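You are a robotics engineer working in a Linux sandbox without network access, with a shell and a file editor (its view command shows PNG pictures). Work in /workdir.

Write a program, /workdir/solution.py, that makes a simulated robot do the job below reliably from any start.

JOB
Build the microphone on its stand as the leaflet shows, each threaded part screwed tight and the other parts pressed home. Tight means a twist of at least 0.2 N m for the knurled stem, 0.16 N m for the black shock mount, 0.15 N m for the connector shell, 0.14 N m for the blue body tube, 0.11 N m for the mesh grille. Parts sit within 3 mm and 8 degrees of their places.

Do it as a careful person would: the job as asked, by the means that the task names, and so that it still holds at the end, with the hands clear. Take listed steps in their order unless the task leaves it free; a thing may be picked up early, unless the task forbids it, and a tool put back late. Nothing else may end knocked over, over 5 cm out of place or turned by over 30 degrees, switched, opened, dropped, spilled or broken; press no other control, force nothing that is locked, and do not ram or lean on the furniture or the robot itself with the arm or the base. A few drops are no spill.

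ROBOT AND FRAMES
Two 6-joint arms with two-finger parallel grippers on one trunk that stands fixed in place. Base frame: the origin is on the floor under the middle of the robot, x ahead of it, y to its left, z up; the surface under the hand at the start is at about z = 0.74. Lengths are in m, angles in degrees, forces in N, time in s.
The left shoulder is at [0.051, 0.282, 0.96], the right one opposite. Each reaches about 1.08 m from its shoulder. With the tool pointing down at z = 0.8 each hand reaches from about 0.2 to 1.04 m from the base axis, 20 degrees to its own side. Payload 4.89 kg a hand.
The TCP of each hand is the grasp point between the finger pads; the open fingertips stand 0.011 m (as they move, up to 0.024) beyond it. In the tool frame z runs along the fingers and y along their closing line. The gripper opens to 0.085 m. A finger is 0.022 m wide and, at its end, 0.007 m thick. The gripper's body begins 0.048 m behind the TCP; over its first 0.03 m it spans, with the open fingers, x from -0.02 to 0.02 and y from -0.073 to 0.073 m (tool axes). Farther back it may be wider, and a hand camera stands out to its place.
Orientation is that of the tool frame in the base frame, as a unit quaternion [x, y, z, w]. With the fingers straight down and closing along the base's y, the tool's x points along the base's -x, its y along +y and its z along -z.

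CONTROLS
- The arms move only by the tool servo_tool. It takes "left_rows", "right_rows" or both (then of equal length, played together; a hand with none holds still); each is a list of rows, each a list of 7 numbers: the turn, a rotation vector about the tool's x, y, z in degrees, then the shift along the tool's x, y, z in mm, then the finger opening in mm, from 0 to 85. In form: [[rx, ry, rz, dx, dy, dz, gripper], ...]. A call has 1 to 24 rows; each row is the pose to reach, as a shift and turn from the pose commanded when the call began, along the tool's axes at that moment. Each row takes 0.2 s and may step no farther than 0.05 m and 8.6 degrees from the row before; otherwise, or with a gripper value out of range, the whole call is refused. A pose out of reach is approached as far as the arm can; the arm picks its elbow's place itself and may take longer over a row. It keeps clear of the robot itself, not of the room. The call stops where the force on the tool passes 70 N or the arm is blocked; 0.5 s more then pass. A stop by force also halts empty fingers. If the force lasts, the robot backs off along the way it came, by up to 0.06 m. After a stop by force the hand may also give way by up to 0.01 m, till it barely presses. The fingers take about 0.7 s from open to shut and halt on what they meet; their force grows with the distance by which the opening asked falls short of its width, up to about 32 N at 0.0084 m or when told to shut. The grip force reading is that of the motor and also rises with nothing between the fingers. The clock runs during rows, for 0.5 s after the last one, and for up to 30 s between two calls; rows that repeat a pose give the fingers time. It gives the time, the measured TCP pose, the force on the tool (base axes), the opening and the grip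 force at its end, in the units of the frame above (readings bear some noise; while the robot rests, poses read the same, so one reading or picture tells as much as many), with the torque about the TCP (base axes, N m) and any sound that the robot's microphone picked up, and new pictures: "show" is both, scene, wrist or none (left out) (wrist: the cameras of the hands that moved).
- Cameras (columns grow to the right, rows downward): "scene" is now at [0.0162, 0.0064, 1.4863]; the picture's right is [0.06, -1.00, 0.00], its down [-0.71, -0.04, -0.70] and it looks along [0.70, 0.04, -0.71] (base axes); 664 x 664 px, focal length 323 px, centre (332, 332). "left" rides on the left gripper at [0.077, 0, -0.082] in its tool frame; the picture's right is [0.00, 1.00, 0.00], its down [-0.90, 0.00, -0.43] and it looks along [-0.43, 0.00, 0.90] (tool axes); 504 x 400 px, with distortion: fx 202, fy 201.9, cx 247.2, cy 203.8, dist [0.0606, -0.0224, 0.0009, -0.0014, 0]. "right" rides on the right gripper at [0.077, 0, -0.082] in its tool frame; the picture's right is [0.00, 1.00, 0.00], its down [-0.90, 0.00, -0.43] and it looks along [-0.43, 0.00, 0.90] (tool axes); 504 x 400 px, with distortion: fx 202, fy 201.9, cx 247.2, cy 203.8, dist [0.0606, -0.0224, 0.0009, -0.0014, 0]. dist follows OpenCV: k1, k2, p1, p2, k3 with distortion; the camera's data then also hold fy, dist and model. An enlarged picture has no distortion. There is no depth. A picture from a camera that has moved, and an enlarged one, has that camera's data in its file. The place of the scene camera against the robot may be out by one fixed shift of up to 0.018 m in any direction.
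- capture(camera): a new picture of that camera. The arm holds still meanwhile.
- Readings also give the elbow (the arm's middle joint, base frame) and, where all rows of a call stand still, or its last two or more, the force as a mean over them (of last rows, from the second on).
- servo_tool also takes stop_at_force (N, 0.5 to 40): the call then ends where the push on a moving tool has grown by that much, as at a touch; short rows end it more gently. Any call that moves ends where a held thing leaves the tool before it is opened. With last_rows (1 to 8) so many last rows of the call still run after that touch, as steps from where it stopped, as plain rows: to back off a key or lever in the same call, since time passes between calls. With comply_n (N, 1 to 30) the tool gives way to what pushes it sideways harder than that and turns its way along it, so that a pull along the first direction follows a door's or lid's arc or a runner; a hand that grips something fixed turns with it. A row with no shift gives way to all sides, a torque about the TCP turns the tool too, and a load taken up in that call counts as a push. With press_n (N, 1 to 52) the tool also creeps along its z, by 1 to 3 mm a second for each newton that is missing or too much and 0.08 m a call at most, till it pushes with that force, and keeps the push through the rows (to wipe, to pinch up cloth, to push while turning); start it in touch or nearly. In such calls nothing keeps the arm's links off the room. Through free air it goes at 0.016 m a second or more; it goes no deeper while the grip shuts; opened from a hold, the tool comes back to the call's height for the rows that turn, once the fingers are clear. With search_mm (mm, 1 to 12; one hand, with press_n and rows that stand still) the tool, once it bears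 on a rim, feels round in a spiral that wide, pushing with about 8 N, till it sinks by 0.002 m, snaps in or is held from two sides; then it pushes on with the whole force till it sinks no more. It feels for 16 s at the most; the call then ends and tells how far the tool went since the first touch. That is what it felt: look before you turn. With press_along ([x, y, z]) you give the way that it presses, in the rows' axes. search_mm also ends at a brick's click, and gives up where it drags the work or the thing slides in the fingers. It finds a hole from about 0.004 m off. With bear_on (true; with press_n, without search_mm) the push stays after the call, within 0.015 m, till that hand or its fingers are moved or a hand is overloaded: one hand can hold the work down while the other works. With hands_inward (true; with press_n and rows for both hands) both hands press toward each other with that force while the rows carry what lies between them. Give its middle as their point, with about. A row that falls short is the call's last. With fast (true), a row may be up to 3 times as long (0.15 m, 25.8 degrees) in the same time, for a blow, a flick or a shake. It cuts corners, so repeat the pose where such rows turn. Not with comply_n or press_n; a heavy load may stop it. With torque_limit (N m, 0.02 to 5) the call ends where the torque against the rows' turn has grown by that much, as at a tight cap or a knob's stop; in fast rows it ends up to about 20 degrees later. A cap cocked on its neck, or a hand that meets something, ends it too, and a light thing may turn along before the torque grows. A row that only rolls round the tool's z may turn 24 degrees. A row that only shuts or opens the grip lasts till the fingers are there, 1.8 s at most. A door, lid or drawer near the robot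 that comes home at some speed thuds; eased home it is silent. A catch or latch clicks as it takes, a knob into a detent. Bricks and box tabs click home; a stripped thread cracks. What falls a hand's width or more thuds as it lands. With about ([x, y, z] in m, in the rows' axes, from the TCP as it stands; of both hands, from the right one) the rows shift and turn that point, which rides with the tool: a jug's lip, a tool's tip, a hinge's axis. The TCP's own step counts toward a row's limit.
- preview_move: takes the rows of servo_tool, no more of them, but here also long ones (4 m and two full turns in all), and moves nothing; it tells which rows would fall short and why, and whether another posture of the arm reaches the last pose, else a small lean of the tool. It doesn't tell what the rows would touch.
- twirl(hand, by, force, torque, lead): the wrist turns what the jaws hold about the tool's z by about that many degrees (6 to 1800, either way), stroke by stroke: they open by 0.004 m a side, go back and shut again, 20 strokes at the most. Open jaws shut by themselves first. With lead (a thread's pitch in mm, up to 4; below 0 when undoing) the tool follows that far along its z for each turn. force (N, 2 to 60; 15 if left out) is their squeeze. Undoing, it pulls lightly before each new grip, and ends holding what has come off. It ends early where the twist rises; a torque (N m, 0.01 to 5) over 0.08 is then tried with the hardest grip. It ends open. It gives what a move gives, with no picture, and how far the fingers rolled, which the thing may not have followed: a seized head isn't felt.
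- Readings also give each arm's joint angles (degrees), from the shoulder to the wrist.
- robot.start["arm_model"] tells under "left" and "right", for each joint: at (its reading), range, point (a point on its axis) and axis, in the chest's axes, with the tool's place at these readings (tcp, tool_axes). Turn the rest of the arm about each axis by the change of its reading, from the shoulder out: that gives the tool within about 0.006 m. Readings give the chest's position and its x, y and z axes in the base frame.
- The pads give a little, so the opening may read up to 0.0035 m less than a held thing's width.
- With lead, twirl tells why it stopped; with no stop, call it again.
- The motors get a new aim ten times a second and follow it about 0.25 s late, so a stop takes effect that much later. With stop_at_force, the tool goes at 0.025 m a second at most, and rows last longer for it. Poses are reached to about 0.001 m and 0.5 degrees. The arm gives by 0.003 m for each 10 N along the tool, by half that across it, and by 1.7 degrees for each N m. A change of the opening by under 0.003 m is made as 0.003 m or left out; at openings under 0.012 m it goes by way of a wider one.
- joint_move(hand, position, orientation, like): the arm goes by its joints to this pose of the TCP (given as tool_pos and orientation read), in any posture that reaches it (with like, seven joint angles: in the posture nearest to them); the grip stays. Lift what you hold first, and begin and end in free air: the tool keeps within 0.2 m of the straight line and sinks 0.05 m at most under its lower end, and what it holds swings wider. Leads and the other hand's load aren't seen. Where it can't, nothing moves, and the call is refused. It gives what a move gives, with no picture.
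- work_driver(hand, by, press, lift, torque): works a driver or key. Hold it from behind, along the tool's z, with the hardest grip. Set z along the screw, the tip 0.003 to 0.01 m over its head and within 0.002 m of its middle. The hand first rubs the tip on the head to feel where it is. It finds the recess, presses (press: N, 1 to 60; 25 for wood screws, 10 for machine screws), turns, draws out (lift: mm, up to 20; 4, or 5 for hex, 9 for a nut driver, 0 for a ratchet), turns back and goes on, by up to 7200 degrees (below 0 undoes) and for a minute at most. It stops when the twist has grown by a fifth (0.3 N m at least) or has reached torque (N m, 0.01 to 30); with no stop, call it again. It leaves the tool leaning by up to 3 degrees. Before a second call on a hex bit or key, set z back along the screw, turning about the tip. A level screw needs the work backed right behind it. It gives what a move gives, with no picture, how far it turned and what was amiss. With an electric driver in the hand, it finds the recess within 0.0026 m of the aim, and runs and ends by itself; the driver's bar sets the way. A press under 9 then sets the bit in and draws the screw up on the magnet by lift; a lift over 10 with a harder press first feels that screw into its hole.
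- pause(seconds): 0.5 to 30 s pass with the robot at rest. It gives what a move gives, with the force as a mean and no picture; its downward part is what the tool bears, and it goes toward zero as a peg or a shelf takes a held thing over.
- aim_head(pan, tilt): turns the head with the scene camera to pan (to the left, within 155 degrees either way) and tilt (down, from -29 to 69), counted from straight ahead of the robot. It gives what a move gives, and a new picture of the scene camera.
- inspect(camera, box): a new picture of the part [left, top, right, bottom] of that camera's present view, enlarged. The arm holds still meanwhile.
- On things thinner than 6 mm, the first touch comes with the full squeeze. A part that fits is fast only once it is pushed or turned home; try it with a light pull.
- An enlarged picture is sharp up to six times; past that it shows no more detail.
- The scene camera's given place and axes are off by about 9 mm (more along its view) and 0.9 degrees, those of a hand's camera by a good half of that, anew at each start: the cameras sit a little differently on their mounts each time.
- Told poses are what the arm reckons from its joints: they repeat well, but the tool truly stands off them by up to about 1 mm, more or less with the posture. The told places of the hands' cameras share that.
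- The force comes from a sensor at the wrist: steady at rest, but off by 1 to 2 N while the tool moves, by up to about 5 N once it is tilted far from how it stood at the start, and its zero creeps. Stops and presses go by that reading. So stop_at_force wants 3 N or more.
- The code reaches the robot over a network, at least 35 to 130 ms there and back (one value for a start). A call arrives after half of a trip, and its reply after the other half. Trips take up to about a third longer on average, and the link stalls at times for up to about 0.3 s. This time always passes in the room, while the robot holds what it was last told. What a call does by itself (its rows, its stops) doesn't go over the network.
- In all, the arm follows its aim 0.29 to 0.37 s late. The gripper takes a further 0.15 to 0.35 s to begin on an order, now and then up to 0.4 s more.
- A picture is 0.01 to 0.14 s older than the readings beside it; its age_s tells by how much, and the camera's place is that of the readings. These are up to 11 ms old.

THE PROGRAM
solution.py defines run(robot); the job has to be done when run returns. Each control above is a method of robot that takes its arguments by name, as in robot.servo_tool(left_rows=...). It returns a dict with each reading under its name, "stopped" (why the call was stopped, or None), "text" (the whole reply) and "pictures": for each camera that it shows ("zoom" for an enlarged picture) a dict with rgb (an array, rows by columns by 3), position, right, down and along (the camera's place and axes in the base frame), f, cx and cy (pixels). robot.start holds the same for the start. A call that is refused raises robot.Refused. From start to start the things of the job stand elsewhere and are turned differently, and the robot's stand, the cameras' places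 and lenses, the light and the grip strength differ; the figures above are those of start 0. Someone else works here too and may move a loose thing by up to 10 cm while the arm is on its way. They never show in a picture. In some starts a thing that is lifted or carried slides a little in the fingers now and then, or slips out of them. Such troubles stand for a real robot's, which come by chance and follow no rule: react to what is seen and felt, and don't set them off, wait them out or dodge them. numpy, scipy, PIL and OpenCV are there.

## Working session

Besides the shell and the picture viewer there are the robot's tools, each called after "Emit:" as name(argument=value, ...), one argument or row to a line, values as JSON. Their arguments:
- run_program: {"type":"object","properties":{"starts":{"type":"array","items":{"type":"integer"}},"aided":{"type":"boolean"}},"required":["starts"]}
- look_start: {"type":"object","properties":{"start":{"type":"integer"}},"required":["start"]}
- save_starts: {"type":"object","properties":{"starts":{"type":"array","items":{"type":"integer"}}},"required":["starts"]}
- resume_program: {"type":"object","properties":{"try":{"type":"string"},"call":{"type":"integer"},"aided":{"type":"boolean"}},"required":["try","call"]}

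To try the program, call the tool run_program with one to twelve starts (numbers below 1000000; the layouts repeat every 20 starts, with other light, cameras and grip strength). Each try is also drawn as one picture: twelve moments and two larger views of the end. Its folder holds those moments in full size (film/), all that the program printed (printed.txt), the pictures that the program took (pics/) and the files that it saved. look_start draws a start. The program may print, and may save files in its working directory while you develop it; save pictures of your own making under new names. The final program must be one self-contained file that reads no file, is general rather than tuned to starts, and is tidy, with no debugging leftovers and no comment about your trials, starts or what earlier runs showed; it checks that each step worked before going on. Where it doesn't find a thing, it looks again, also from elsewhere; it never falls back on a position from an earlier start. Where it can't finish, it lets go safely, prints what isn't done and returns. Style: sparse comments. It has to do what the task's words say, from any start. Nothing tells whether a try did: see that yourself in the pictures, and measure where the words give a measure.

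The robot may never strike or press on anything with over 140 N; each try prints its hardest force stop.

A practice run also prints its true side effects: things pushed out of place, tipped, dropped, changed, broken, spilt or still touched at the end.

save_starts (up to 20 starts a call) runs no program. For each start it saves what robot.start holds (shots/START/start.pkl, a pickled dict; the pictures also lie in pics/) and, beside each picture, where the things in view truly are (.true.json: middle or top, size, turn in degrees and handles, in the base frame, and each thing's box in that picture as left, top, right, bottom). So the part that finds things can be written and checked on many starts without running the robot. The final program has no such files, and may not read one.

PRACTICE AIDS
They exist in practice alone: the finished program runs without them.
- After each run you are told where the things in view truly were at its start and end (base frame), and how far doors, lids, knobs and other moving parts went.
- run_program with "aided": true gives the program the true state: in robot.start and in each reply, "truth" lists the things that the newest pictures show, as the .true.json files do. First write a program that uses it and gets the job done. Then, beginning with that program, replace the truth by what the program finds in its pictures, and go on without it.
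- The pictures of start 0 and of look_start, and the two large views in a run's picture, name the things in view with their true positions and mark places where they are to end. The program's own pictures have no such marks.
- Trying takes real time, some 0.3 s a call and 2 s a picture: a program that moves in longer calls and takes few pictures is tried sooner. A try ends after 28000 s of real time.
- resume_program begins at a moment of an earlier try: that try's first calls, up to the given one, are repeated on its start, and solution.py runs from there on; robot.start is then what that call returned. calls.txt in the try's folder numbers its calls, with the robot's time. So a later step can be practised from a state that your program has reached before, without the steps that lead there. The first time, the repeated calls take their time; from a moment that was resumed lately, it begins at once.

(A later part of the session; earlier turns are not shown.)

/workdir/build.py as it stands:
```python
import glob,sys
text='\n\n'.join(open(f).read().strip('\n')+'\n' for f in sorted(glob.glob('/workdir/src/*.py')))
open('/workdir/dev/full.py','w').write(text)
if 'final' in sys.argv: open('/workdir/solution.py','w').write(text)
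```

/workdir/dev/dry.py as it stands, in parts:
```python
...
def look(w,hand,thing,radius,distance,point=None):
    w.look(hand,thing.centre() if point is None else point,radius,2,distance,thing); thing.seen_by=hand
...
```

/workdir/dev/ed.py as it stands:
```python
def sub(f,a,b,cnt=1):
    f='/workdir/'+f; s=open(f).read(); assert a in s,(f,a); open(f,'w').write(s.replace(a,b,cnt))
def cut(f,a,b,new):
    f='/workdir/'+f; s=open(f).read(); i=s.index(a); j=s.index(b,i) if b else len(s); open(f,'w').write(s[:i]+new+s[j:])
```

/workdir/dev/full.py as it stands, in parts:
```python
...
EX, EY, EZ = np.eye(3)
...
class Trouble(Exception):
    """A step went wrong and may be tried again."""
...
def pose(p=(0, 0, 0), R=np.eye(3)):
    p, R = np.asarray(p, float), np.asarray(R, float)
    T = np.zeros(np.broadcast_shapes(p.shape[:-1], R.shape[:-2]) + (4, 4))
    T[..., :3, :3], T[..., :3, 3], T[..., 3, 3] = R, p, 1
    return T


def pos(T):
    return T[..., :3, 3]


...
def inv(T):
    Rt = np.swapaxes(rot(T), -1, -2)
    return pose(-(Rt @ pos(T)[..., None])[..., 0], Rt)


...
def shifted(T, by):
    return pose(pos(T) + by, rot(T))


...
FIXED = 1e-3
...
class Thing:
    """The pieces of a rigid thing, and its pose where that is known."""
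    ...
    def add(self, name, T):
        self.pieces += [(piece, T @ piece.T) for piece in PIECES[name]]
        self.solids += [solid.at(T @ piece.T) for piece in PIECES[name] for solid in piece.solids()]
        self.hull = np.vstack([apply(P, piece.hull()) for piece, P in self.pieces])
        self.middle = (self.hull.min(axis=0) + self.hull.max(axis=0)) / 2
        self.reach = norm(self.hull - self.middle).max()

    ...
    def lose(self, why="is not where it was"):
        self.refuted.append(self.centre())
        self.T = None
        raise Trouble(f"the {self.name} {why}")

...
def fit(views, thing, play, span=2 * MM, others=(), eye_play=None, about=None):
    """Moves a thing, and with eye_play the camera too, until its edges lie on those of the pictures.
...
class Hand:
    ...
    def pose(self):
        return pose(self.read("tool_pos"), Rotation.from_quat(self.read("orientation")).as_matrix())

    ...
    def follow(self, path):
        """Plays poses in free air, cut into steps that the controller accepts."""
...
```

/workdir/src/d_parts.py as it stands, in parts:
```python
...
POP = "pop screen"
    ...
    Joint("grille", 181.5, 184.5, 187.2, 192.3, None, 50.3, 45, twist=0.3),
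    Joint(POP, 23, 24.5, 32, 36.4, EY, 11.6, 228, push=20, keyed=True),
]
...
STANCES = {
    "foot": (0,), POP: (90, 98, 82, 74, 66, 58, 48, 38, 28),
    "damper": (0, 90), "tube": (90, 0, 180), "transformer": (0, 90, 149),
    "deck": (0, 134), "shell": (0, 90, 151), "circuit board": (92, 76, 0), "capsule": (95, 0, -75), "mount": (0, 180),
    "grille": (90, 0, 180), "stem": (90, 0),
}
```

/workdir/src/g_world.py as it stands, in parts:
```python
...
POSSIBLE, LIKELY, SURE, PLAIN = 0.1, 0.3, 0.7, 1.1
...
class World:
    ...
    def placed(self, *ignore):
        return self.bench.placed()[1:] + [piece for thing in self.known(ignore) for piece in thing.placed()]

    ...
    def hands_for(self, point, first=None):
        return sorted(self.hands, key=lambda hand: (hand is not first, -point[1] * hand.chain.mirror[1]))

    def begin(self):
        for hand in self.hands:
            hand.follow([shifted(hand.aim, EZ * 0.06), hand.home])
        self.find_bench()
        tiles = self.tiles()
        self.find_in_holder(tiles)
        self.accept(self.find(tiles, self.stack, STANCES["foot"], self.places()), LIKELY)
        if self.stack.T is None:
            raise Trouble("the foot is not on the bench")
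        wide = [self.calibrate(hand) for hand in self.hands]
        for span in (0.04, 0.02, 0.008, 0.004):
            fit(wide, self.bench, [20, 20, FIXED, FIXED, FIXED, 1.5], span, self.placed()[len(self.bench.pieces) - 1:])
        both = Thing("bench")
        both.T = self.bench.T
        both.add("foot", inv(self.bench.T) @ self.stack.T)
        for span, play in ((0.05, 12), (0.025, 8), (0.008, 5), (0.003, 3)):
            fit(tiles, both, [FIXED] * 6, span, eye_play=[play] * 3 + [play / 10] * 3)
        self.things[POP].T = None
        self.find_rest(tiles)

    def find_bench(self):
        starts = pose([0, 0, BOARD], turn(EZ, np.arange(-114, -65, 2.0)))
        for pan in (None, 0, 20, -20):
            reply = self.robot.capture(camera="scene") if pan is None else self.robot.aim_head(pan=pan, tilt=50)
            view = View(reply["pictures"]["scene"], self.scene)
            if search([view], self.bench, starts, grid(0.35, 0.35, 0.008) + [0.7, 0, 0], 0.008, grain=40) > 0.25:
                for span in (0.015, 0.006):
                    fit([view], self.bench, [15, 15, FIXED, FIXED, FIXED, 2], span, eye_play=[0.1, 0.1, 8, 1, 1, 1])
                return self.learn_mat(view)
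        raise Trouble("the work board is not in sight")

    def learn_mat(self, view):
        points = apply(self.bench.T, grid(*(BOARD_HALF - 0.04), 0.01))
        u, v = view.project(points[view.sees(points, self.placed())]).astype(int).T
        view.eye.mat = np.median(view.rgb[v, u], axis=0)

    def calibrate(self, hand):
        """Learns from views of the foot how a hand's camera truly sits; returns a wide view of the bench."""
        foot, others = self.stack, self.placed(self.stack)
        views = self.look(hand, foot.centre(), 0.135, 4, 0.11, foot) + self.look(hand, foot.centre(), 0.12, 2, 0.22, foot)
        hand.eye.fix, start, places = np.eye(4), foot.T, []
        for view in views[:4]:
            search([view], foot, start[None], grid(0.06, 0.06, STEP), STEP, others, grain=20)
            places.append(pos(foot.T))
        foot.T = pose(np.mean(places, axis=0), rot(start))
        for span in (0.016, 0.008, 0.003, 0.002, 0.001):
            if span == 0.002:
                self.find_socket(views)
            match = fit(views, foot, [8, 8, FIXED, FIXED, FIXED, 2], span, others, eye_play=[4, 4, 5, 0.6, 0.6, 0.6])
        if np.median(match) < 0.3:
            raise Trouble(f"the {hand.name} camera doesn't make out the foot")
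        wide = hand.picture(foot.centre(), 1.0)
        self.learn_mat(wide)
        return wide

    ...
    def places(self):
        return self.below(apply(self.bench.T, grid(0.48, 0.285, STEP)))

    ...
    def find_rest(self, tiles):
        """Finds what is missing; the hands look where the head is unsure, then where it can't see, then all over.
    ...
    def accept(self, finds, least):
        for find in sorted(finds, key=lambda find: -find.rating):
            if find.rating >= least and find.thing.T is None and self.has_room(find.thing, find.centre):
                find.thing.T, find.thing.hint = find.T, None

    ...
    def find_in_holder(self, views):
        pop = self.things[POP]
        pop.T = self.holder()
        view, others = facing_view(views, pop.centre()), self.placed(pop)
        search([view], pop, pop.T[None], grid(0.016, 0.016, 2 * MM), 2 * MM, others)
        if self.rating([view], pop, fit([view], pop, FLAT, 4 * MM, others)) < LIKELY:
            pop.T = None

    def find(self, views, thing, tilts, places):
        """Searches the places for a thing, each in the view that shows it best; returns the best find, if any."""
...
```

```bash
cd /workdir; cat src/e_vision.py
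```

```text
# ---------------------------------------------------------------- seeing

BINS = 8
STILL = np.zeros((1, 3), np.float32)
FIXED = 1e-3
JITTER = (0.05, 0.05, 0.1, 0.01, 0.01, 0.02)


class Thing:
    """The pieces of a rigid thing, and its pose where that is known."""

    def __init__(self, name):
        self.name, self.T, self.hint, self.seen_by, self.moves = name, None, None, None, 0
        self.pieces, self.solids, self.refuted = [], [], []
        self.round = all(isinstance(p, Lathe) and np.allclose(p.T, np.eye(4)) for p in PIECES[name])
        self.add(name, np.eye(4))

    def add(self, name, T):
        self.pieces += [(piece, T @ piece.T) for piece in PIECES[name]]
        self.solids += [solid.at(T @ piece.T) for piece in PIECES[name] for solid in piece.solids()]
        self.hull = np.vstack([apply(P, piece.hull()) for piece, P in self.pieces])
        self.middle = (self.hull.min(axis=0) + self.hull.max(axis=0)) / 2
        self.reach = norm(self.hull - self.middle).max()

    def distance(self, points):
        """How far points, given in its own frame, lie outside the thing."""
        return np.min([solid.distance(points) for solid in self.solids], axis=0)

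    @cached_property
    def balls(self):
        """Balls that cover the thing's surface."""
        spans = [np.linspace(low, high, int((high - low) / 0.011) + 2)
                 for low, high in zip(self.hull.min(axis=0) + 2 * MM, self.hull.max(axis=0) - 2 * MM)]
        points = np.stack(np.meshgrid(*spans), axis=-1).reshape(-1, 3)
        points = points[np.abs(self.distance(points) + 3 * MM) < 7 * MM]
        return np.column_stack([points, np.full(len(points), 2.5 * MM)])

    def lose(self, why="is not where it was"):
        self.refuted.append(self.centre())
        self.T = None
        raise Trouble(f"the {self.name} {why}")

    def placed(self, T=None):
        T = self.T if T is None else T
        return [(piece, T @ P) for piece, P in self.pieces]

    def centre(self, T=None):
        return apply(self.T if T is None else T, self.middle[None])[..., 0, :]

    @property
    def tilt(self):
        return angle_between(axis_of(self.T), EZ)

    def resting(self, tilt, yaws):
        """Poses that rest on the level z = 0, with the thing's middle over the origin."""
        R = turn(EZ, np.asarray(yaws, float)) @ turn(EX if tilt > 0 else EY, tilt)
        return pose(-(R @ self.middle) * [1, 1, 0] - EZ * (self.hull @ R[0, 2]).min(), R)

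    def stances(self, tilts, step):
        spans = [360 if tilt % 180 or self.name == "foot" else 1 if self.round else 180 for tilt in tilts]
        return np.concatenate([self.resting(tilt, np.arange(0, span, step)) for tilt, span in zip(tilts, spans)])


class Eye:
    """A camera, with the pose by which it truly sits off its given place, and how it sees the mat's colour."""

    def __init__(self):
        self.fix, self.mat = np.eye(4), None


class View:
    """An undistorted picture, and the pieces of the robot that stand in it."""

    def __init__(self, picture, eye, blockers=()):
        axes = np.column_stack([picture[key] for key in ("right", "down", "along")])
        self.told = pose(picture["position"], Rotation.from_matrix(axes).as_matrix())
        self.eye, self.blockers, self.jitter = eye, list(blockers), np.eye(4)
        self.f, self.c = picture["f"], np.array([picture["cx"], picture["cy"]]) - 0.5
        self.rgb = cv2.GaussianBlur(np.asarray(picture["rgb"], np.float32), (0, 0), 1.1)
        self.size = np.array(self.rgb.shape[1::-1])
        self.slopes = [cv2.Scharr(image, -1, *way, scale=1 / 32) for image in
                       (self.rgb, cv2.GaussianBlur(self.rgb, (0, 0), 3.5)) for way in ((1, 0), (0, 1))]
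        self.noise = max(np.median(norm(self.slopes[0][::3, ::3])), 0.25)
        self._lines, self._maps = None, {}

    @property
    def T(self):
        return self.told @ self.eye.fix @ self.jitter

    def project(self, points):
        T = self.T
        q = (points - pos(T)) @ rot(T)
        return q[..., :2] / np.maximum(q[..., 2:], 1e-6) * self.f + self.c

    def rays(self, uv):
        return np.append((uv - self.c) / self.f, np.ones_like(uv[..., :1]), axis=-1) @ rot(self.T).T

    def shows(self, points, margin=3):
        uv = self.project(points)
        return np.all((uv > margin) & (uv < self.size - 1 - margin), axis=-1)

    def sees(self, points, others):
        eye = pos(self.T)
        return self.shows(points) & (first_hit(self.blockers + others, eye, points - eye)[0] > 1)

    def pixel(self, point):
        """The width that a pixel covers at a point."""
        return max((point - pos(self.T)) @ axis_of(self.T), 0.02) / self.f

    def edges(self, thing, T, spacing, others=(), sources=None):
        """The thing's edge points that nothing hides, their normals in the picture, and how many there could be."""
        eye, placed = pos(self.T), thing.placed(T)
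        sources = sources or placed
        found = [piece.edges((eye - pos(P)) @ rot(P), spacing) for piece, P in sources]
        points = np.vstack([apply(P, e[:, :3]) for e, (_, P) in zip(found, sources)])
        ways = np.vstack([e[:, 3:] @ rot(P).T for e, (_, P) in zip(found, sources)])
        along = (self.project(points + ways * 1e-4) - self.project(points)) * 1e4
        rays = points - eye
        own = first_hit(placed, eye, rays)[0] > 1 - 0.4 * MM / norm(rays)
        own &= norm(along) * norm(rays) / self.f > 0.3
        seen = own & (first_hit(others, eye, rays)[0] > 1 - 0.4 * MM / norm(rays))
        return points[seen], unit(along[seen])[:, ::-1] * [1, -1], own.sum()

    def surface(self, thing, T, count=9):
        """Points spread over the side of the thing that faces the camera, and the map of each one's colour."""
        uv, placed = self.project(apply(T, thing.hull)), thing.placed(T)
        s = (np.arange(count) + 0.5) / count
        rays = self.rays(uv.min(axis=0) + np.ptp(uv, axis=0) * np.stack(np.meshgrid(s, s), -1).reshape(-1, 2))
        t, which = first_hit(placed, pos(self.T), rays)
        colours = np.array([BINS + ["glittering", *COLOURS].index(piece.colour) for piece, _ in placed])
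        return pos(self.T) + rays[which >= 0] * t[which >= 0, None], colours[which[which >= 0]]

    def sharpness(self, slopes, nx, ny):
        """The slope along a direction, and from 0 to 1 how much sharper it is than shading and noise."""
        def size(i, x, y):
            g = slopes[i] * x + slopes[i + 1] * y
            return np.sqrt(np.einsum("...i,...i", g, g))
        across = size(0, nx, ny)
        sharp = np.maximum(across - 0.7 * size(0, -ny, nx) - size(2, nx, ny) - 0.7 * self.noise, 0)
        return across, sharp / (sharp + 1.5 * self.noise)

    def maps(self, cell):
        """Evidence for an edge in each direction, in any, and for each colour, in cells of so many pixels."""
        if self._lines is None:
            angles = np.arange(BINS, dtype=np.float32) * np.float32(np.pi / BINS)
            self._lines = [self.sharpness(self.slopes, np.cos(a), np.sin(a))[1] for a in angles]
        mat = self.eye.mat
        if (key := (cell, mat is None)) not in self._maps:
            maps = np.array([cv2.dilate(m, np.ones((cell | 1,) * 2))[::cell, ::cell] for m in self._lines])
            clutter = maps.mean(axis=0)
            grain = np.percentile(ndimage.uniform_filter(clutter, 5), 30)
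            maps = [*(maps - grain - 0.14), clutter - grain]
            if mat is not None:
                r, g, b = np.moveaxis(np.log((self.rgb[::cell, ::cell] + 8) / (mat + 8)), -1, 0)
                shade = np.dstack([r - b, g - (r + b) / 2, (r + g + b) / 3])
                cost = np.array([np.sum(((shade - mean) / spread) ** 2 + 2 * np.log(spread), -1)
                                 for mean, spread in COLOURS.values()])
                maps += list(np.exp((cost.min(axis=0) - cost) / 4) - 0.5)
            maps = self._maps[key] = np.array(maps, np.float32)
            maps[:, [0, -1]] = maps[:, :, [0, -1]] = 0
        return self._maps[key]

    def lookup(self, cell, layers, points, shifts=STILL):
        """The mean of the maps at the points, for each shift along the camera's axes."""
        maps, T = self.maps(cell), self.T
        q = ((points - pos(T)) @ rot(T)).astype(np.float32)
        scale = np.float32(self.f / cell) / np.maximum(q[:, 2] + shifts[:, 2:], np.float32(0.01))
        u, v = (np.clip((q[:, i] + shifts[:, i:i + 1]) * scale + np.float32(self.c[i] / cell + 0.5),
                        0, maps.shape[2 - i] - 1).astype(np.int32) for i in (0, 1))
        index = (layers.astype(np.int32) * maps.shape[1] + v) * maps.shape[2] + u
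        return maps.take(index).sum(axis=1) / max(len(points), 1)

    def halo(self, thing, T, cell):
        """Points that the picture shows just outside the thing's outline."""
        uv, ways = self.project(apply(T, thing.hull)), turn(EZ, np.arange(0, 360, 15.0))[:, :2, 0]
        outline, px = uv[(uv @ ways.T).argmax(axis=0)], self.pixel(thing.centre(T))
        uv = [outline + s * (np.roll(outline, -1, axis=0) - outline) + ways * (cell + margin * MM / px)
              for s, margin in ((0, 2), (0.5, 2), (0.25, 5), (0.75, 5), (0, 8), (0.5, 8))]
        return pos(self.T) + self.rays(np.vstack(uv)) * px * self.f

    def evidence(self, thing, T, cell, shifts=STILL, others=(), grain=9, loose=False):
        """How much the picture speaks for the thing at a pose. A loose thing should have plain ground round it."""
        sources = thing.placed(T) + [(mark, T) for mark in MARKS.get(thing.name, [])]
        points, normals, count = self.edges(thing, T, thing.reach / grain, others, sources)
        share, eye = min(1, len(normals) / (0.5 * count + 1)), pos(self.T)
        score = share * self.lookup(cell, direction_bin(normals), points, shifts)
        if self.eye.mat is not None:
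            points, colours = self.surface(thing, T, grain)
            seen = first_hit(others, eye, points - eye)[0] > 1
            score += share * (1.5 if loose else 0.7) * self.lookup(cell, colours[seen], points[seen], shifts)
            if loose:
                halo = self.halo(thing, T, cell)
                halo = halo[np.isinf(first_hit(others, eye, halo - eye)[0])]
                score -= 2.5 * self.lookup(cell, np.full(len(halo), BINS), halo, shifts) + 0.65
                score -= 0.8 * self.lookup(cell, np.resize(colours, len(halo)), halo, shifts)
        return score

    def imprint(self, thing, T):
        """Points along the thing's edges in its own frame, their normals in the picture, and the slopes there."""
        points, normals, _ = self.edges(thing, T, MM, self.blockers)
        across = normals @ rot(self.T)[:, :2].T
        points, normals = np.vstack([points + across * side * 0.7 * MM for side in (-1, 0, 1)]), np.tile(normals, (3, 1))
        shown = self.shows(points, 8)
        return apply(inv(T), points[shown]), normals[shown], self.slopes_at(points[None, shown], normals[shown])[0]

    def slopes_at(self, points, normals):
        uv = self.project(points).astype(np.float32)
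        return sum(cv2.remap(self.slopes[2 + i], uv, None, cv2.INTER_LINEAR) * normals[:, i, None] for i in (0, 1))

    def likeness(self, imprint, poses):
        """For each pose of a thing, how much the picture is like an imprint taken earlier: 1 at the most."""
        points, normals, old = imprint
        new = self.slopes_at(apply(poses, points), normals)
        alike = 2 * np.sum(old * new, -1) / (np.sum(old * old + new * new, -1) + self.noise ** 2)
        return np.maximum(alike, -0.5 * alike).mean(axis=-1)

    def peaks(self, uv, normals, span):
        """Offsets and weights of the edges that cross each normal within a span of pixels."""
        d = np.arange(-span - 1, span + 2)
        line = uv[:, None] + normals[:, None] * d[:, None]
        lines = [(line + normals[:, None, ::-1] * [side, -side]).astype(np.float32) for side in (-2, 0, 2)]
        slopes = [sum(cv2.remap(slope, at, None, cv2.INTER_LINEAR) for at in lines) / 3 for slope in self.slopes]
        across, sharp = self.sharpness(slopes, normals[:, 0, None, None], normals[:, 1, None, None])
        a, b, c = across[:, :-2], across[:, 1:-1], across[:, 2:]
        offsets = d[1:-1] + np.clip((c - a) / np.maximum(4 * b - 2 * a - 2 * c, 1e-6), -0.5, 0.5)
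        return offsets, sharp[:, 1:-1] * (b > a) * (b >= c)


def direction_bin(normals):
    return np.round(heading(normals) * BINS / 180).astype(int) % BINS


def grid(half_x, half_y, step):
    x, y = (np.arange(-round(half / step), round(half / step) + 1) * step for half in (half_x, half_y))
    return np.stack(np.meshgrid(x, y, [0.0]), axis=-1).reshape(-1, 3)


def rate(view, thing, starts, places, step, others=(), grain=9, loose=False):
    """The evidence for the thing in each start pose, shifted to each place."""
    scores = np.full((len(starts), len(places)), -2.0 * loose, np.float32)
    centres = places + thing.centre(starts).mean(axis=0)
    shown = np.flatnonzero(view.shows(centres) | (not loose))
    if len(shown):
        width = 0.4 * norm(centres[shown].mean(axis=0) - pos(view.T))
        patches = np.round((centres[shown] - centres[shown].mean(axis=0))[:, :2] / width)
        for patch in np.unique(patches, axis=0):
            members = shown[np.all(patches == patch, axis=1)]
            middle = places[members].mean(axis=0)
            cell = max(1, round(step / view.pixel(centres[members].mean(axis=0))))
            shifts = ((places[members] - middle) @ rot(view.T)).astype(np.float32)
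            for i, start in enumerate(starts):
                scores[i, members] = view.evidence(thing, shifted(start, middle), cell, shifts, others, grain, loose)
    return scores


def search(views, thing, starts, places, step, others=(), grain=12):
    """Puts the thing at the start pose and place with the most evidence in all views."""
    scores = sum(rate(view, thing, starts, places, step, view.blockers + list(others), grain) for view in views)
    i, j = np.unravel_index(scores.argmax(), scores.shape)
    thing.T = shifted(starts[i], places[j])
    return scores[i, j] / len(views)


def choose(views, thing, poses, marks, others=()):
    """Puts the thing at that one of the poses for which the given edges show best."""
    scores = np.zeros(len(poses))
    for view in views:
        cell = max(2, round(MM / view.pixel(thing.centre())))
        for i, T in enumerate(poses):
            points, normals, _ = view.edges(thing, T, MM, view.blockers + list(others), [(mark, T) for mark in marks])
            scores[i] += view.lookup(cell, direction_bin(normals), points)[0] * len(points)
    thing.T = poses[scores.argmax()]


def fit(views, thing, play, span=2 * MM, others=(), eye_play=None, about=None):
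    """Moves a thing, and with eye_play the camera too, until its edges lie on those of the pictures.

    play gives the expected shifts (mm) and turns (degrees) along the axes of the pose about.
    Returns how well the edges match in each view, from 0 to 1."""
    sigma = np.concatenate([play, eye_play or [FIXED] * 6] + [JITTER] * len(views))
    sigma *= np.tile(np.repeat([MM, np.pi / 180], 3), len(views) + 2)
    total, start, fix = np.zeros(len(sigma)), thing.T, views[0].eye.fix
    about = pose(thing.centre()) if about is None else about
    for reach in (span, span / 2, 0, 0):
        rows = []
        for i, view in enumerate(views):
            px = view.pixel(thing.centre())
            points, normals, _ = view.edges(thing, thing.T, max(5 * px, min(thing.reach / 45, 12 * px)), view.blockers + list(others))
            inside = view.shows(points, 5)
            points, normals = points[inside], normals[inside]
            q = (points - pos(view.T)) @ rot(view.T)
            m = np.column_stack([normals, -np.sum(normals * q[:, :2], 1) / q[:, 2]]) * view.f / q[:, 2:]
            push = m @ rot(view.T).T
            J = np.zeros((len(points), len(sigma)))
            J[:, :6] = np.hstack([push @ rot(about), np.cross(points - pos(about), push) @ rot(about)])
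            J[:, 6:12] = J[:, 12 + 6 * i:18 + 6 * i] = -np.hstack([m, np.cross(q, m)])
            rows.append((view, points, normals, J, max(reach / px, 3)))
        counts = np.array([len(row[1]) for row in rows])
        if counts.min() < 10:
            match = np.zeros(counts.sum())
            break
        widest = int(max(row[4] for row in rows) + 1)
        offsets, weights = map(np.vstack, zip(*(v.peaks(v.project(p), n, widest) for v, p, n, _, _ in rows)))
        J = np.vstack([row[3] for row in rows]) * sigma
        spread = np.repeat([row[4] / 2 for row in rows], counts)[:, None]
        x = np.zeros(len(sigma))
        for shrink in np.geomspace(1, 0.55, 8):
            near = weights * np.exp(-0.5 * ((offsets - (J @ x)[:, None]) / (spread * shrink)) ** 2)
            share = near / (near.sum(axis=1, keepdims=True) + 0.25) / 4
            x = np.linalg.solve(J.T @ (J * share.sum(axis=1)[:, None]) + np.eye(len(x)),
                                J.T @ np.sum(share * offsets, axis=1) - total)
        match = (weights * np.exp(-0.5 * ((offsets - (J @ x)[:, None]) / 1.5) ** 2)).max(axis=1)
        total += x
        step = total * sigma
        thing.T = about @ twist(step[:6]) @ inv(about) @ start
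        if eye_play:
            views[0].eye.fix = fix @ twist(step[6:12])
        for i, view in enumerate(views):
            view.jitter = twist(step[12 + 6 * i:18 + 6 * i])
    for view in views:
        view.jitter = np.eye(4)
    return np.array([part.sum() / max(len(part), 10) for part in np.split(match, np.cumsum(counts)[:-1])])
```

```bash
cd /workdir; cat src/h_plan.py; cat dev/digest.sh; cat dev/ed.py
```

```text
# ---------------------------------------------------------------- choosing grasps and places

# The ways to hold a part: the line along which the fingers close (None: any way across its axis),
# the width there, and the heights at which they may touch, in mm.
GRIPS = {
    "damper": [(None, 42, (4.6,))],
    "stem": [(None, 26, (14, 21)), (EZ, 38, (19,))],
    "mount": [(None, 55, (26,))],
    "shell": [(None, 48, (20,))],
    "transformer": [(None, 34, (9,))],
    "circuit board": [(EX, 30, (24, 34, 44)), (EY, 2, (43,)), (EZ, 49, (24.5,))],
    "tube": [(None, 47.8, (25, 40, 55, 70))],
    "deck": [(None, 22, (14,)), (None, 44, (7,))],
    "capsule": [(EX, 32, (26,)), (EY, 9, (26,)), (EZ, 42, (21,)),
                *((turn(EY, angle) @ EX, 32, (26,)) for angle in (-40, -20, 20, 40))],
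    "grille": [(None, 50.3, (22, 36, 50, 62)), (EZ, 71.5, (35.75,))],
    POP: [(EX, 9.5, (115, 140))],
}

# Where on the pad the part may lie: to the side and behind the fingertip in mm, and the cost of that.
PADS = [(0, 14, 0), (0, 8, 0.3), (0, 4, 0.8), (6, 5, 1), (-6, 5, 1), (8.5, 2.5, 1.6), (-8.5, 2.5, 1.6)]
APPROACH = 0.045
STEEPEST = 72
GOOD = 5

Grasp = namedtuple("Grasp", "T width opening cost")
Move = namedtuple("Move", "cost hand thing grasp goal")


def grasps(thing):
    """Batches of tool poses in the thing's frame that leave it untouched but for the pads, with their costs."""
    for line, width, heights in GRIPS[thing.name]:
        lines = turn(EZ, np.arange(0, 360, 15.0))[:, 0] if line is None else [line, -line]
        R = np.concatenate([swing(EY, y) @ turn(EY, np.arange(0, 360, 10.0)) for y in lines])
        R = R[angle_between(R[:, :, 2] @ rot(thing.T).T, -EZ) < STEEPEST]
        for height in heights:
            for x, depth, cost in PADS:
                T = pose(EZ * height * MM - R @ [x * MM, 0, fingertip(width * MM) - depth * MM], R)
                balls = np.vstack([finger_balls((width + 3) * MM), hand_balls(width * MM)])
                free = (thing.distance(apply(T, balls[:, :3])) - balls[:, 3]).min(axis=-1) > 0.5 * MM
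                slant = np.abs(axis_of(thing.T @ T[free], 1)[:, 2])
                yield T[free], width * MM, cost + 4 * slant + abs(height * MM - thing.middle[2]) / 0.03 + (line is EZ)


def grasps_from_above(thing):
    joint = next(joint for joint in JOINTS if joint.name == thing.name)
    # The round parts have sixteen flat sides. Held by two of them, they don't spin in the fingers.
    spins = np.arange(11.25, 360, 22.5) if joint.line is None else np.array([0, 180.0])
    T = pose(EZ * (joint.tips * MM + fingertip(joint.width * MM)), turn(EZ, spins) @ DOWN)
    if thing.name == POP:
        # The hand leans, so that its camera sees past the ring to the blade.
        pads = pose([0, 0, fingertip(joint.width * MM) - 0.017])
        T = T @ pads @ pose(R=turn(EY, -16)) @ inv(pads)
    return [(T, joint.width * MM, 0)]


def seating_grasps(thing):
    """The grasps by which a part can go straight to its seat. The pop screen can't stand, so it may also be lying."""
    if thing.tilt < 20:
        return grasps_from_above(thing)
    batches = grasps(thing) if thing.name == POP else []
    return [(T[ok], width, costs[ok] + lean_cost(T[ok])) for T, width, costs in batches
            for ok in [(angle_between(axis_of(T), -EZ) < 65) & (axis_of(T, 0)[:, 2] < 0)]]


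def passable(hand, poses, width, spare, ignore, margin=12 * MM):
    """Which of the tool poses the hand can go to, grip at and rise from."""
    ok, opening = np.arange(len(poses)), min(width + spare, WIDEST)
    for move, gape in ((poses, opening), (poses, width), (poses @ pose([0, 0, -APPROACH]), opening),
                       (poses @ pose([0, 0, -APPROACH / 2]), opening), (shifted(poses, EZ * 0.03), width),
                       (shifted(poses, EZ * 0.065), width)):
        if len(ok):
            ok = ok[hand.clearance(move[ok], gape, ignore, margin) > 0]
    return ok


def lean_cost(T):
    return (angle_between(axis_of(T), -EZ) / 45) ** 2


def feasible(hand, thing, batches, ignore=()):
    """The grasps that the hand can take the thing by, the best first."""
    found = []
    for T, width, costs in batches:
        tools, left = thing.T @ T, np.arange(len(T))
        costs = costs + lean_cost(tools) + 0.2 * hand.effort(tools) + 2 * hand.distrust(tools)
        for spare, margin, dearer in ((0.006, 2 * MM, 3), (0.006, 12 * MM, 1), (0.012, 12 * MM, 0)):
            ok = left[passable(hand, tools[left], width, spare, (thing, *ignore), margin)]
            found += [Grasp(T[i], width, min(width + spare, WIDEST), costs[i] + dearer) for i in ok]
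            left = ok
    best = {grasp.T.tobytes(): grasp for grasp in found}
    return sorted(best.values(), key=lambda grasp: grasp.cost)


def free_spots(world, thing, count=10):
    """Places on the board with room for a hand all round, near the thing and the stand, and their costs."""
    spots = apply(world.bench.T, grid(*(BOARD_HALF - 0.035 - thing.reach / 2), 0.02))
    room = np.min([world.distance(spots + EZ * z, (thing,)) - radius
                   for z, radius in ((0.01, 0.045 + thing.reach / 2), (0.1, 0.1), (0.2, 0.14))], axis=0)
    costs = 25 * np.maximum(-room, 0) + norm(spots - thing.centre()) + 0.5 * norm(spots - pos(world.stack.T))
    costs[world.distance(spots + EZ * 0.01, (thing,)) < thing.reach + 0.008] = np.inf
    chosen = []
    while len(chosen) < count and np.isfinite(costs.min()):
        chosen.append((spots[costs.argmin()], costs.min()))
        costs[norm(spots - chosen[-1][0]) < 0.07] = np.inf
    return chosen


def fit_to_rest(rest, options):
    """Those of the grasps with which a thing can be set down in a pose, the best first."""
    usable = [grasp._replace(cost=grasp.cost + lean_cost(rest @ grasp.T)) for grasp in options
              if angle_between(axis_of(rest @ grasp.T), -EZ) < STEEPEST
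              and apply(rest @ grasp.T, finger_corners(grasp.width))[:, 2].min() > 0.7 * MM]
    balls = {width: hand_balls(width + 0.012) for width in {grasp.width for grasp in usable}}
    usable = [grasp for grasp in usable
              if np.all(apply(rest @ grasp.T, balls[grasp.width][:, :3])[:, 2] > balls[grasp.width][:, 3] + 3 * MM)]
    return sorted(usable, key=lambda grasp: grasp.cost)


def goals_for(world, thing, tilt):
    """Poses to put a thing down in, and their costs, which are high where it couldn't be taken on from there."""
    rests, spots, now = thing.resting(tilt, np.arange(0, 360, 20)), free_spots(world, thing), thing.T
    goals = np.array([shifted(rest, spot) for spot, _ in spots for rest in rests]).reshape(-1, 4, 4)
    thing.T = rests[0]
    onward = [Grasp(T, width, width, cost) for batch, width, costs in (grasps if tilt else grasps_from_above)(thing)
              for T, cost in zip(batch, np.broadcast_to(costs, len(batch)))]
    thing.T = now
    if tilt:
        onward = fit_to_rest(thing.resting(0, [0])[0], fit_to_rest(rests[0], onward))
    prospects = np.full(len(goals), 9.0)
    for grasp in onward[:12] if tilt else onward[::len(onward) // 2]:
        for hand in world.hands:
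            left = np.flatnonzero(prospects > grasp.cost - onward[0].cost)
            ok = passable(hand, goals[left] @ grasp.T, grasp.width, 0.02, (thing,), 0.02)
            prospects[left[ok]] = grasp.cost - onward[0].cost
    return goals, prospects + np.repeat([cost for _, cost in spots], len(rests))


def plan_move(hand, thing, options, goals, costs):
    """The best way to bring a thing to one of the goals with one of the grasps."""
    best = None
    ranked = fit_to_rest(shifted(goals[0], -EZ * BOARD), options) if len(goals) else []
    for grasp in ranked[:10] + ranked[10:130:4]:
        left = np.flatnonzero(grasp.cost + costs < (best.cost - 0.3 if best else np.inf))
        ok = left[passable(hand, goals[left] @ grasp.T, grasp.width, 0.012, (thing,))]
        if len(ok):
            turns = np.abs(hand.chain.inverse(goals[ok] @ grasp.T)[0] - hand.chain.inverse(thing.T @ grasp.T)[0])
            i = ok[np.argmin(costs[ok] + turns.max(axis=-1) / 360 + hand.distrust(goals[ok] @ grasp.T))]
            best = Move(grasp.cost + costs[i], hand, thing, grasp, goals[i])
    return best


def best_move(world, thing):
    """The best way to stand a thing up at a free spot, or else to lay it where it can be stood up."""
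    options = [(hand, feasible(hand, thing, grasps(thing))) for hand in world.hands_for(thing.centre(), thing.seen_by)]
    lying, moves = [tilt for tilt in STANCES[thing.name] if abs(tilt - 90) < 10 and thing.tilt > 45], []
    for tilt in [0] * (thing.name != POP) + lying if any(found for _, found in options) else []:
        goals, costs = goals_for(world, thing, tilt)
        costs += (3.5 + 3 * thing.moves) * bool(tilt)
        moves += [plan_move(hand, thing, found, goals, costs + 0.5 * rank) for rank, (hand, found) in enumerate(options)]
        if any(move and move.cost < GOOD for move in moves):
            break
    return min(filter(None, moves), key=lambda move: move.cost, default=None)


def clearing_move(world, point, spare):
    """A move that takes one of the parts nearest to a point away from it."""
    loose = [thing for thing in world.known((spare, world.stack)) if thing.name != POP]
    for thing in sorted(loose, key=lambda thing: norm(thing.centre() - point) - thing.reach + 0.05 * thing.moves)[:3]:
        if norm(thing.centre() - point) - thing.reach < 0.16 and (move := best_move(world, thing)):
            return move
    return None


def freeing_move(world, part):
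    """A move of the part itself, or of a neighbour if that makes it much easier."""
    move = best_move(world, part)
    if move is None or move.cost > 2 * GOOD:
        other = clearing_move(world, part.centre(), part)
        if other and move:
            T, other.thing.T = other.thing.T, None
            after, other.thing.T = best_move(world, part), T
            other = other if after and after.cost < move.cost - 2 else None
        move = other or move
    return move
for r in "$@"; do echo "== $r" $(awk '/=====/{if(n)printf "%s:%d ",name,c; name=substr($4,1,4); c=0; n=1} / hop /{c++} END{printf "%s:%d",name,c}' $r/log.txt) $(tail -1 $r/log.txt)
grep "!!\|STOP\|GUARD\| find \|crack\|thud" $r/log.txt | cut -c1-170 | head -${N:-12}
grep " shift " $r/log.txt | awk '{printf "%s/%s ",substr($4,1,4),($6=="cost"?$7:$8)} END{print ""}'
awk '/SLID| hold /{s=$0; sub(/.*err \[/,"",s); sub(/\].*/,"",s); split(s,a," "); if(a[1]^2+a[2]^2>3||a[3]^2>4) print}' $r/log.txt | cut -c1-140| head -6
done
def sub(f,a,b,cnt=1):
    f='/workdir/'+f; s=open(f).read(); assert a in s,(f,a); open(f,'w').write(s.replace(a,b,cnt))
def cut(f,a,b,new):
    f='/workdir/'+f; s=open(f).read(); i=s.index(a); j=s.index(b,i) if b else len(s); open(f,'w').write(s[:i]+new+s[j:])
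```

```bash
cd /workdir/runs; ls -d 0[4-9]* | tr '\n' ' '; echo; grep -H "!! " 04[5-9]*/log.txt 05*/log.txt 06*/log.txt | cut -c1-190 | head -60; ls 060_start312; df -h /workdir | tail -1
```

```text
040_start18 041_start0 041_start18 041_start5 041_start7 042_start12 042_start14 042_start25 042_start5 043_start25 043_start45 043_start5 044_start2 045_start0 045_start18 045_start3 045_start5 046_start18 047_start18 048_start18 049_start18 050_start0 050_start18 050_start3 050_start5 051_start18 052_start18 053_start18 054_start18 055_start18 056_start18 057_start1 057_start2 057_start3 057_start4 058_start6 058_start7 058_start8 058_start9 059_start310 059_start311 059_start313 059_start315 060_start312 060_start314 060_start316 060_start317 
045_start0/log.txt: 462  1129 !! in build_in the left hand fell short ['build_in', 'release', 'line', 'follow', 'fail']
045_start0/log.txt: 504  1191 !! in build_in the left hand fell short ['build_in', 'release', 'line', 'follow', 'fail']
045_start0/log.txt: 547  1258 !! in build_in the left hand fell short ['build_in', 'release', 'line', 'follow', 'fail']
045_start0/log.txt: 591  1329 !! in build_in the left hand fell short ['build_in', 'release', 'line', 'follow', 'fail']
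045_start0/log.txt: 637  1414 !! in build_in the left hand fell short ['build_in', 'release', 'line', 'follow', 'fail']
045_start18/log.txt: 164   327 !! in touch the stem slipped out of the fingers ['touch', 'servo', 'fail']
045_start18/log.txt: 469  1088 !! in build_in the left hand fell short ['build_in', 'release', 'line', 'follow', 'fail']
045_start18/log.txt: 513  1154 !! in build_in the right hand fell short ['build_in', 'release', 'line', 'follow', 'fail']
045_start18/log.txt: 557  1223 !! in build_in the right hand fell short ['build_in', 'release', 'line', 'follow', 'fail']
045_start18/log.txt: 598  1281 !! in build_in the right hand fell short ['build_in', 'release', 'line', 'follow', 'fail']
045_start3/log.txt: 159   337 !! in build_in the stem slipped out of the fingers ['build_in', 'mate', 'travel', 'follow', 'servo', 'fail']
045_start3/log.txt: 462  1191 !! in build_in the left hand fell short ['build_in', 'release', 'line', 'follow', 'fail']
045_start3/log.txt: 526  1418 !! in build_in the left hand fell short ['build_in', 'release', 'line', 'follow', 'fail']
045_start3/log.txt: 584  1603 !! in build_in the left hand fell short ['build_in', 'release', 'line', 'follow', 'fail']
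045_start3/log.txt: 633  1702 !! in build_in the left hand fell short ['build_in', 'release', 'line', 'follow', 'fail']
045_start5/log.txt: 468  1274 !! in build_in the left hand fell short ['build_in', 'release', 'line', 'follow', 'fail']
045_start5/log.txt: 511  1344 !! in build_in the left hand fell short ['build_in', 'release', 'line', 'follow', 'fail']
045_start5/log.txt: 553  1412 !! in build_in the left hand fell short ['build_in', 'release', 'line', 'follow', 'fail']
045_start5/log.txt: 595  1480 !! in build_in the left hand fell short ['build_in', 'release', 'line', 'follow', 'fail']
045_start5/log.txt: 635  1544 !! in build_in the left hand fell short ['build_in', 'release', 'line', 'follow', 'fail']
050_start0/log.txt: 334   738 !! in touch the mount slipped out of the fingers ['touch', 'servo', 'fail']
050_start0/log.txt: 367   790 !! in build_in the mount slipped out of the fingers ['build_in', 'mate', 'travel', 'follow', 'servo', 'fail']
050_start0/log.txt: 583  1306 !! in touch the transformer slipped out of the fingers ['touch', 'servo', 'fail']
050_start0/log.txt:1000  2110 !! in build_in it sits 1.2 mm beside and -2.1 mm above its place ['build_in', 'verify']
050_start0/log.txt:1171  2433 !! in build_in the part found no way in ['build_in', 'mate', 'fail']
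050_start18/log.txt: 195   384 !! in build_in the part has turned in the fingers ['build_in', 'mate', 'check']
050_start18/log.txt:1214  2579 !! in sight_stack the foot is not where it was ['sight_stack', 'lose']
050_start18/log.txt:1238  2640 !! in sight_stack the foot is not where it was ['sight_stack', 'lose']
050_start18/log.txt:1262  2702 !! in sight_stack the foot is not where it was ['sight_stack', 'lose']
050_start18/log.txt:1286  2764 !! in sight_stack the foot is not where it was ['sight_stack', 'lose']
050_start3/log.txt:  73   186 !! in take the fingers did not get hold of the circuit board ['take', 'fail']
050_start3/log.txt: 533  1287 !! in sight the circuit board is not where it was ['sight', 'lose']
050_start3/log.txt: 669  1854 !! in sight_upright the circuit board is not where it was ['sight_upright', 'lose']
050_start3/log.txt: 740  2198 !! in sight the circuit board is not where it was ['sight', 'lose']
050_start3/log.txt: 880  2793 !! in sight_upright the circuit board is not where it was ['sight_upright', 'lose']
050_start5/log.txt: 187   425 !! in sight the stem is not where it was ['sight', 'lose']
050_start5/log.txt: 924  2063 !! in build_in it sits 2.8 mm beside and -2.2 mm above its place ['build_in', 'verify']
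050_start5/log.txt:1092  2389 !! in build_in it sits 3.8 mm beside and 1.3 mm above its place ['build_in', 'verify']
050_start5/log.txt:1142  2472 !! in build_in it sits 3.3 mm beside and 0.2 mm above its place ['build_in', 'verify']
050_start5/log.txt:1296  2852 !! in sight_stack the foot is not where it was ['sight_stack', 'lose']
054_start18/log.txt:1234  2617 !! in see_blade test drop ['see_blade', 'cs']
054_start18/log.txt:1382  2905 !! in build_in the part found no way in ['build_in', 'mate', 'fail']
055_start18/log.txt:1234  2617 !! in see_blade test drop ['see_blade', 'cs']
055_start18/log.txt:1293  2827 !! in sight the pop screen is not where it was ['sight', 'lose']
055_start18/log.txt:1339  2984 !! in sight the pop screen is not where it was ['sight', 'lose']
055_start18/log.txt:1383  3132 !! in sight the pop screen is not where it was ['sight', 'lose']
056_start18/log.txt:1234  2617 !! in see_blade test drop ['see_blade', 'cs']
056_start18/log.txt:1276  2880 !! in sight the pop screen is not where it was ['sight', 'lose']
056_start18/log.txt:1417  3963 !! in sight the pop screen is not where it was ['sight', 'lose']
056_start18/log.txt:1529  4760 !! in sight the pop screen is not where it was ['sight', 'lose']
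057_start1/log.txt: 761  1715 !! in build_in the part found no way in ['build_in', 'mate', 'fail']
057_start1/log.txt: 987  2167 !! in build_in the part has turned in the fingers ['build_in', 'mate', 'check']
057_start1/log.txt:1227  2634 !! in build_in the part found no way in ['build_in', 'mate', 'fail']
057_start1/log.txt:1463  3061 !! in build_in the part has turned in the fingers ['build_in', 'mate', 'check']
057_start1/log.txt:1477  3092 !! in survey the right hand fell short ['survey', 'tiles', 'park', '_go', 'follow', 'fail']
057_start1/log.txt:1530  3171 !! in build_in the part met something above its place ['build_in', 'mate']
057_start2/log.txt: 311   771 !! in build_in the left hand fell short ['build_in', 'release', 'line', 'follow', 'fail']
057_start2/log.txt: 974  2192 !! in build_in the part has turned in the fingers ['build_in', 'mate', 'check']
057_start2/log.txt:1214  2708 !! in build_in the part found no way in ['build_in', 'mate', 'fail']
057_start2/log.txt:1268  2800 !! in build_in the part has turned in the fingers ['build_in', 'mate', 'check']
calls.txt
film
film.png
holds.pkl
job_capsule_793.pkl
job_circuitboard_476.pkl
job_damper_57.pkl
job_deck_713.pkl
job_grille_912.pkl
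job_mount_240.pkl
job_popscreen_1059.pkl
job_shell_329.pkl
job_stem_136.pkl
job_transformer_418.pkl
job_tube_563.pkl
log.txt
o0033_cal.jpg
o0057_cal.jpg
o0065_sightstem.jpg
o0092_stack.jpg
o0099_sightdamper.jpg
o0111_hover.jpg
o0136_updamper.jpg
o0143_stack.jpg
o0150_sightstem.jpg
o0162_hover.jpg
o0240_upstem.jpg
o0247_stack.jpg
o0254_sightmount.jpg
o0266_hover.jpg
o0329_upmount.jpg
o0336_stack.jpg
o0343_sightshell.jpg
o0355_hover.jpg
o0418_upshell.jpg
o0425_stack.jpg
o0432_stack.jpg
o0439_sighttransformer.jpg
o0451_hover.jpg
o0476_uptransformer.jpg
o0485_sightcircuitboard.jpg
o0512_stack.jpg
o0519_stack.jpg
o0526_sightcircuitboard.jpg
o0538_hover.jpg
o0563_upcircuitboard.jpg
o0570_sighttube.jpg
o0596_sighttube.jpg
o0627_stack.jpg
o0634_sighttube.jpg
o0646_hover.jpg
o0713_uptube.jpg
o0723_sightdeck.jpg
o0749_stack.jpg
o0756_sightdeck.jpg
o0768_hover.jpg
o0793_updeck.jpg
o0800_sightcapsule.jpg
o0827_sightcapsule.jpg
o0854_stack.jpg
o0861_stack.jpg
o0868_sightcapsule.jpg
o0880_hover.jpg
o0912_upcapsule.jpg
o0919_sightgrille.jpg
o0945_sightgrille.jpg
o0972_stack.jpg
o0979_sightgrille.jpg
o0993_hover.jpg
o1059_upgrille.jpg
o1066_stack.jpg
o1073_stack.jpg
o1080_uppopscreen.jpg
o1092_hover.jpg
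o1094_blade.jpg
o1096_blade.jpg
o1124_uppopscreen.jpg
pics
printed.txt
solution.py
/dev/vda        252G  4.9G   77G   6% /
```

```bash
cd /workdir; mkdir -p old/src7; cp src/*.py old/src7/; cd dev; python - <<'EOF'
from ed import *
sub('src/d_parts.py','EY, 11.6, 228, push=20, keyed=True','EY, 11.6, 228, push=25, keyed=True')
cut('src/g_world.py','    def begin(self):','    def find_bench(self):','''    def begin(self):
        for hand in self.hands:
            hand.follow([shifted(hand.aim, EZ * 0.06), hand.home])
        self.find_bench()
        for _ in range(5):
            try:
                return self.first_survey()
            except Trouble as trouble:
                print(f"foot: {trouble}")
        raise Trouble("the foot can't be found")

    def first_survey(self):
        """Finds the foot, sets all cameras right by it, and then finds the other parts."""
        tiles = self.tiles()
        self.find_in_holder(tiles)
        self.find_foot(tiles)
        wide = [self.calibrate(hand) for hand in self.hands]
        for span in (0.04, 0.02, 0.008, 0.004):
            fit(wide, self.bench, [20, 20, FIXED, FIXED, FIXED, 1.5], span, self.placed()[len(self.bench.pieces) - 1:])
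        both = Thing("bench")
        both.T = self.bench.T
        both.add("foot", inv(self.bench.T) @ self.stack.T)
        for span, play in ((0.05, 12), (0.025, 8), (0.008, 5), (0.003, 3)):
            fit(tiles, both, [FIXED] * 6, span, eye_play=[play] * 3 + [play / 10] * 3)
        self.things[POP].T = None
        self.find_rest(tiles)

    def find_foot(self, views):
        self.stack.T = None
        for x in (None, 0, -0.22, 0.22):
            if x is not None:
                point = pos(self.bench.T @ pose([x, -0.07, 0]))
                views = self.look(self.hands_for(point)[0], point, 0.3, 1, 0.25)
                self.learn_mat(views[0])
            self.accept(self.find(views, self.stack, STANCES["foot"], self.places()), LIKELY)
            if self.stack.T is not None:
                return
        raise Trouble("the foot is not on the bench")

''')
sub('src/g_world.py','''            raise Trouble(f"the {hand.name} camera doesn't make out the foot")''','''            foot.lose()''')
EOF
cd ..; python build.py; grep -n "refuted" src/*.py; cat dev/dry.py | head -60
```

```text
src/e_vision.py:14:        self.pieces, self.solids, self.refuted = [], [], []
src/e_vision.py:39:        self.refuted.append(self.centre())
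src/g_world.py:272:            rating -= 0.15 * sum(norm(thing.centre() - place) < 0.015 for place in thing.refuted)
src/i_job.py:28:            if len(self.world.things[joint.name].refuted) > 4:
"""Dry run of the planner: perfect robot, no vision."""
from mock import *
import full
class Dry(Mock):
    class Refused(Exception): pass
    def __init__(s,n): super().__init__(n); s.rows=0; s.hands={}
    def servo_tool(s,left_rows=None,right_rows=None,**k):
        h=s.hands['left' if left_rows else 'right']; rows=np.array(left_rows or right_rows); s.rows+=len(rows)+3
        T=h.aim@pose(rows[-1,3:6]*MM,Rotation.from_rotvec(rows[-1,:3],degrees=True).as_matrix())
        return {**h.reply,'stopped':None,'text':'',h.name+'_tool_pos':pos(T),h.name+'_orientation':Rotation.from_matrix(rot(T)).as_quat(),h.name+'_width':getattr(s,'w',None) or rows[-1,6]*MM}
def look(w,hand,thing,radius,distance,point=None):
    w.look(hand,thing.centre() if point is None else point,radius,2,distance,thing); thing.seen_by=hand
Hand.rest=lambda h,s=0:0
Hand.picture=lambda h,p,r:type('V',(),dict(T=h.pose@CAMERA,blockers=[],imprint=lambda *a:(np.zeros((0,3)),0,0)))()
World.sight=lambda w,h,t:look(w,h,t,t.reach+.02,.05+t.centre()[2]-BOARD)
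World.sight_stack=lambda w,h,v,half=0:setattr(w.stack,'seen_by',h)
World.find_socket=lambda *a:0
full.fit=lambda *a,**k:np.ones(2)
full.search=lambda v,t,s,*a,**k:setattr(t,'T',s[len(s)//2]) or 0
full.rate=lambda v,t,s,p,*a:np.zeros((1,len(p)))
World.survey=lambda w:[h.park() for h in w.hands]
Job.check_hold=lambda j,h,**k:0
Job.check_stack=lambda j,h:0
Hand.twirl=lambda h,d,l:(900,True)
Job.note_rim=lambda *a:0
Job.stroke=lambda *a:(0,True)
_take=Job.take
def take(j,h,p,g):
    grip=Hand.grip
    def gr(h,o): h.robot.w=g.width; grip(h,o); h.robot.w=None
    Hand.grip=gr
    try: _take(j,h,p,g)
    finally: Hand.grip=grip
Job.take=take
_co=Job.carry_out
def co(j,m):
    if m.thing.seen_by is m.hand: out.append('%s%s%s(%.1f %d>%d w%d)'%(m.thing.name[:4],'^' if angle_between(axis_of(m.goal),EZ)<5 and m.thing.tilt>5 else '~',m.hand.name[0],m.cost,angle_between(axis_of(m.thing.T@m.grasp.T),-EZ),angle_between(axis_of(m.goal@m.grasp.T),-EZ),m.grasp.width/MM))
    _co(j,m)
Job.carry_out=co
def build(n,seed=0):
    W,T=mock(n); r=Dry(n); W.robot=r; rng=np.random.default_rng(seed*100+n)
    for h in W.hands:
        h.robot=r; r.hands[h.name]=h; h.reply=r.servo_tool(**{h.name+'_rows':[[0]*6+[85]]})
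    for th in W.things.values():
        if th.T is None:
            th.T=pose([0,0,5]); th.T=shifted(th.resting(STANCES[th.name][0],[rng.uniform(0,360)])[0],W.bench.T[:3,:3]@[.33,-.1,0]+pos(W.bench.T))
        elif seed and th.name not in('foot','pop screen'):
            c=pose(th.centre()); th.T=shifted(c@pose(R=turn(EZ,rng.normal(0,8)))@inv(c)@th.T,rng.normal(0,.002,3)*[1,1,0])
    j=Job(r); j.world=W; return j
if __name__=='__main__':
  for a in sys.argv[1:]:
    n,seed=int(a)%20,int(a)//20; j=build(n,seed); out=[]; t0=time.time()
    try:
        for joint in JOINTS:
            j.secure(); j.build_in(joint)
    except Trouble as e:
        import traceback; out.append('FAIL %s: %s %s'%(joint.name,e,[f.name for f in traceback.extract_tb(e.__traceback__)[2:]]))
    print(a,' '.join(out),'%.0fs %d rows'%(time.time()-t0,j.world.robot.rows),flush=True)
```

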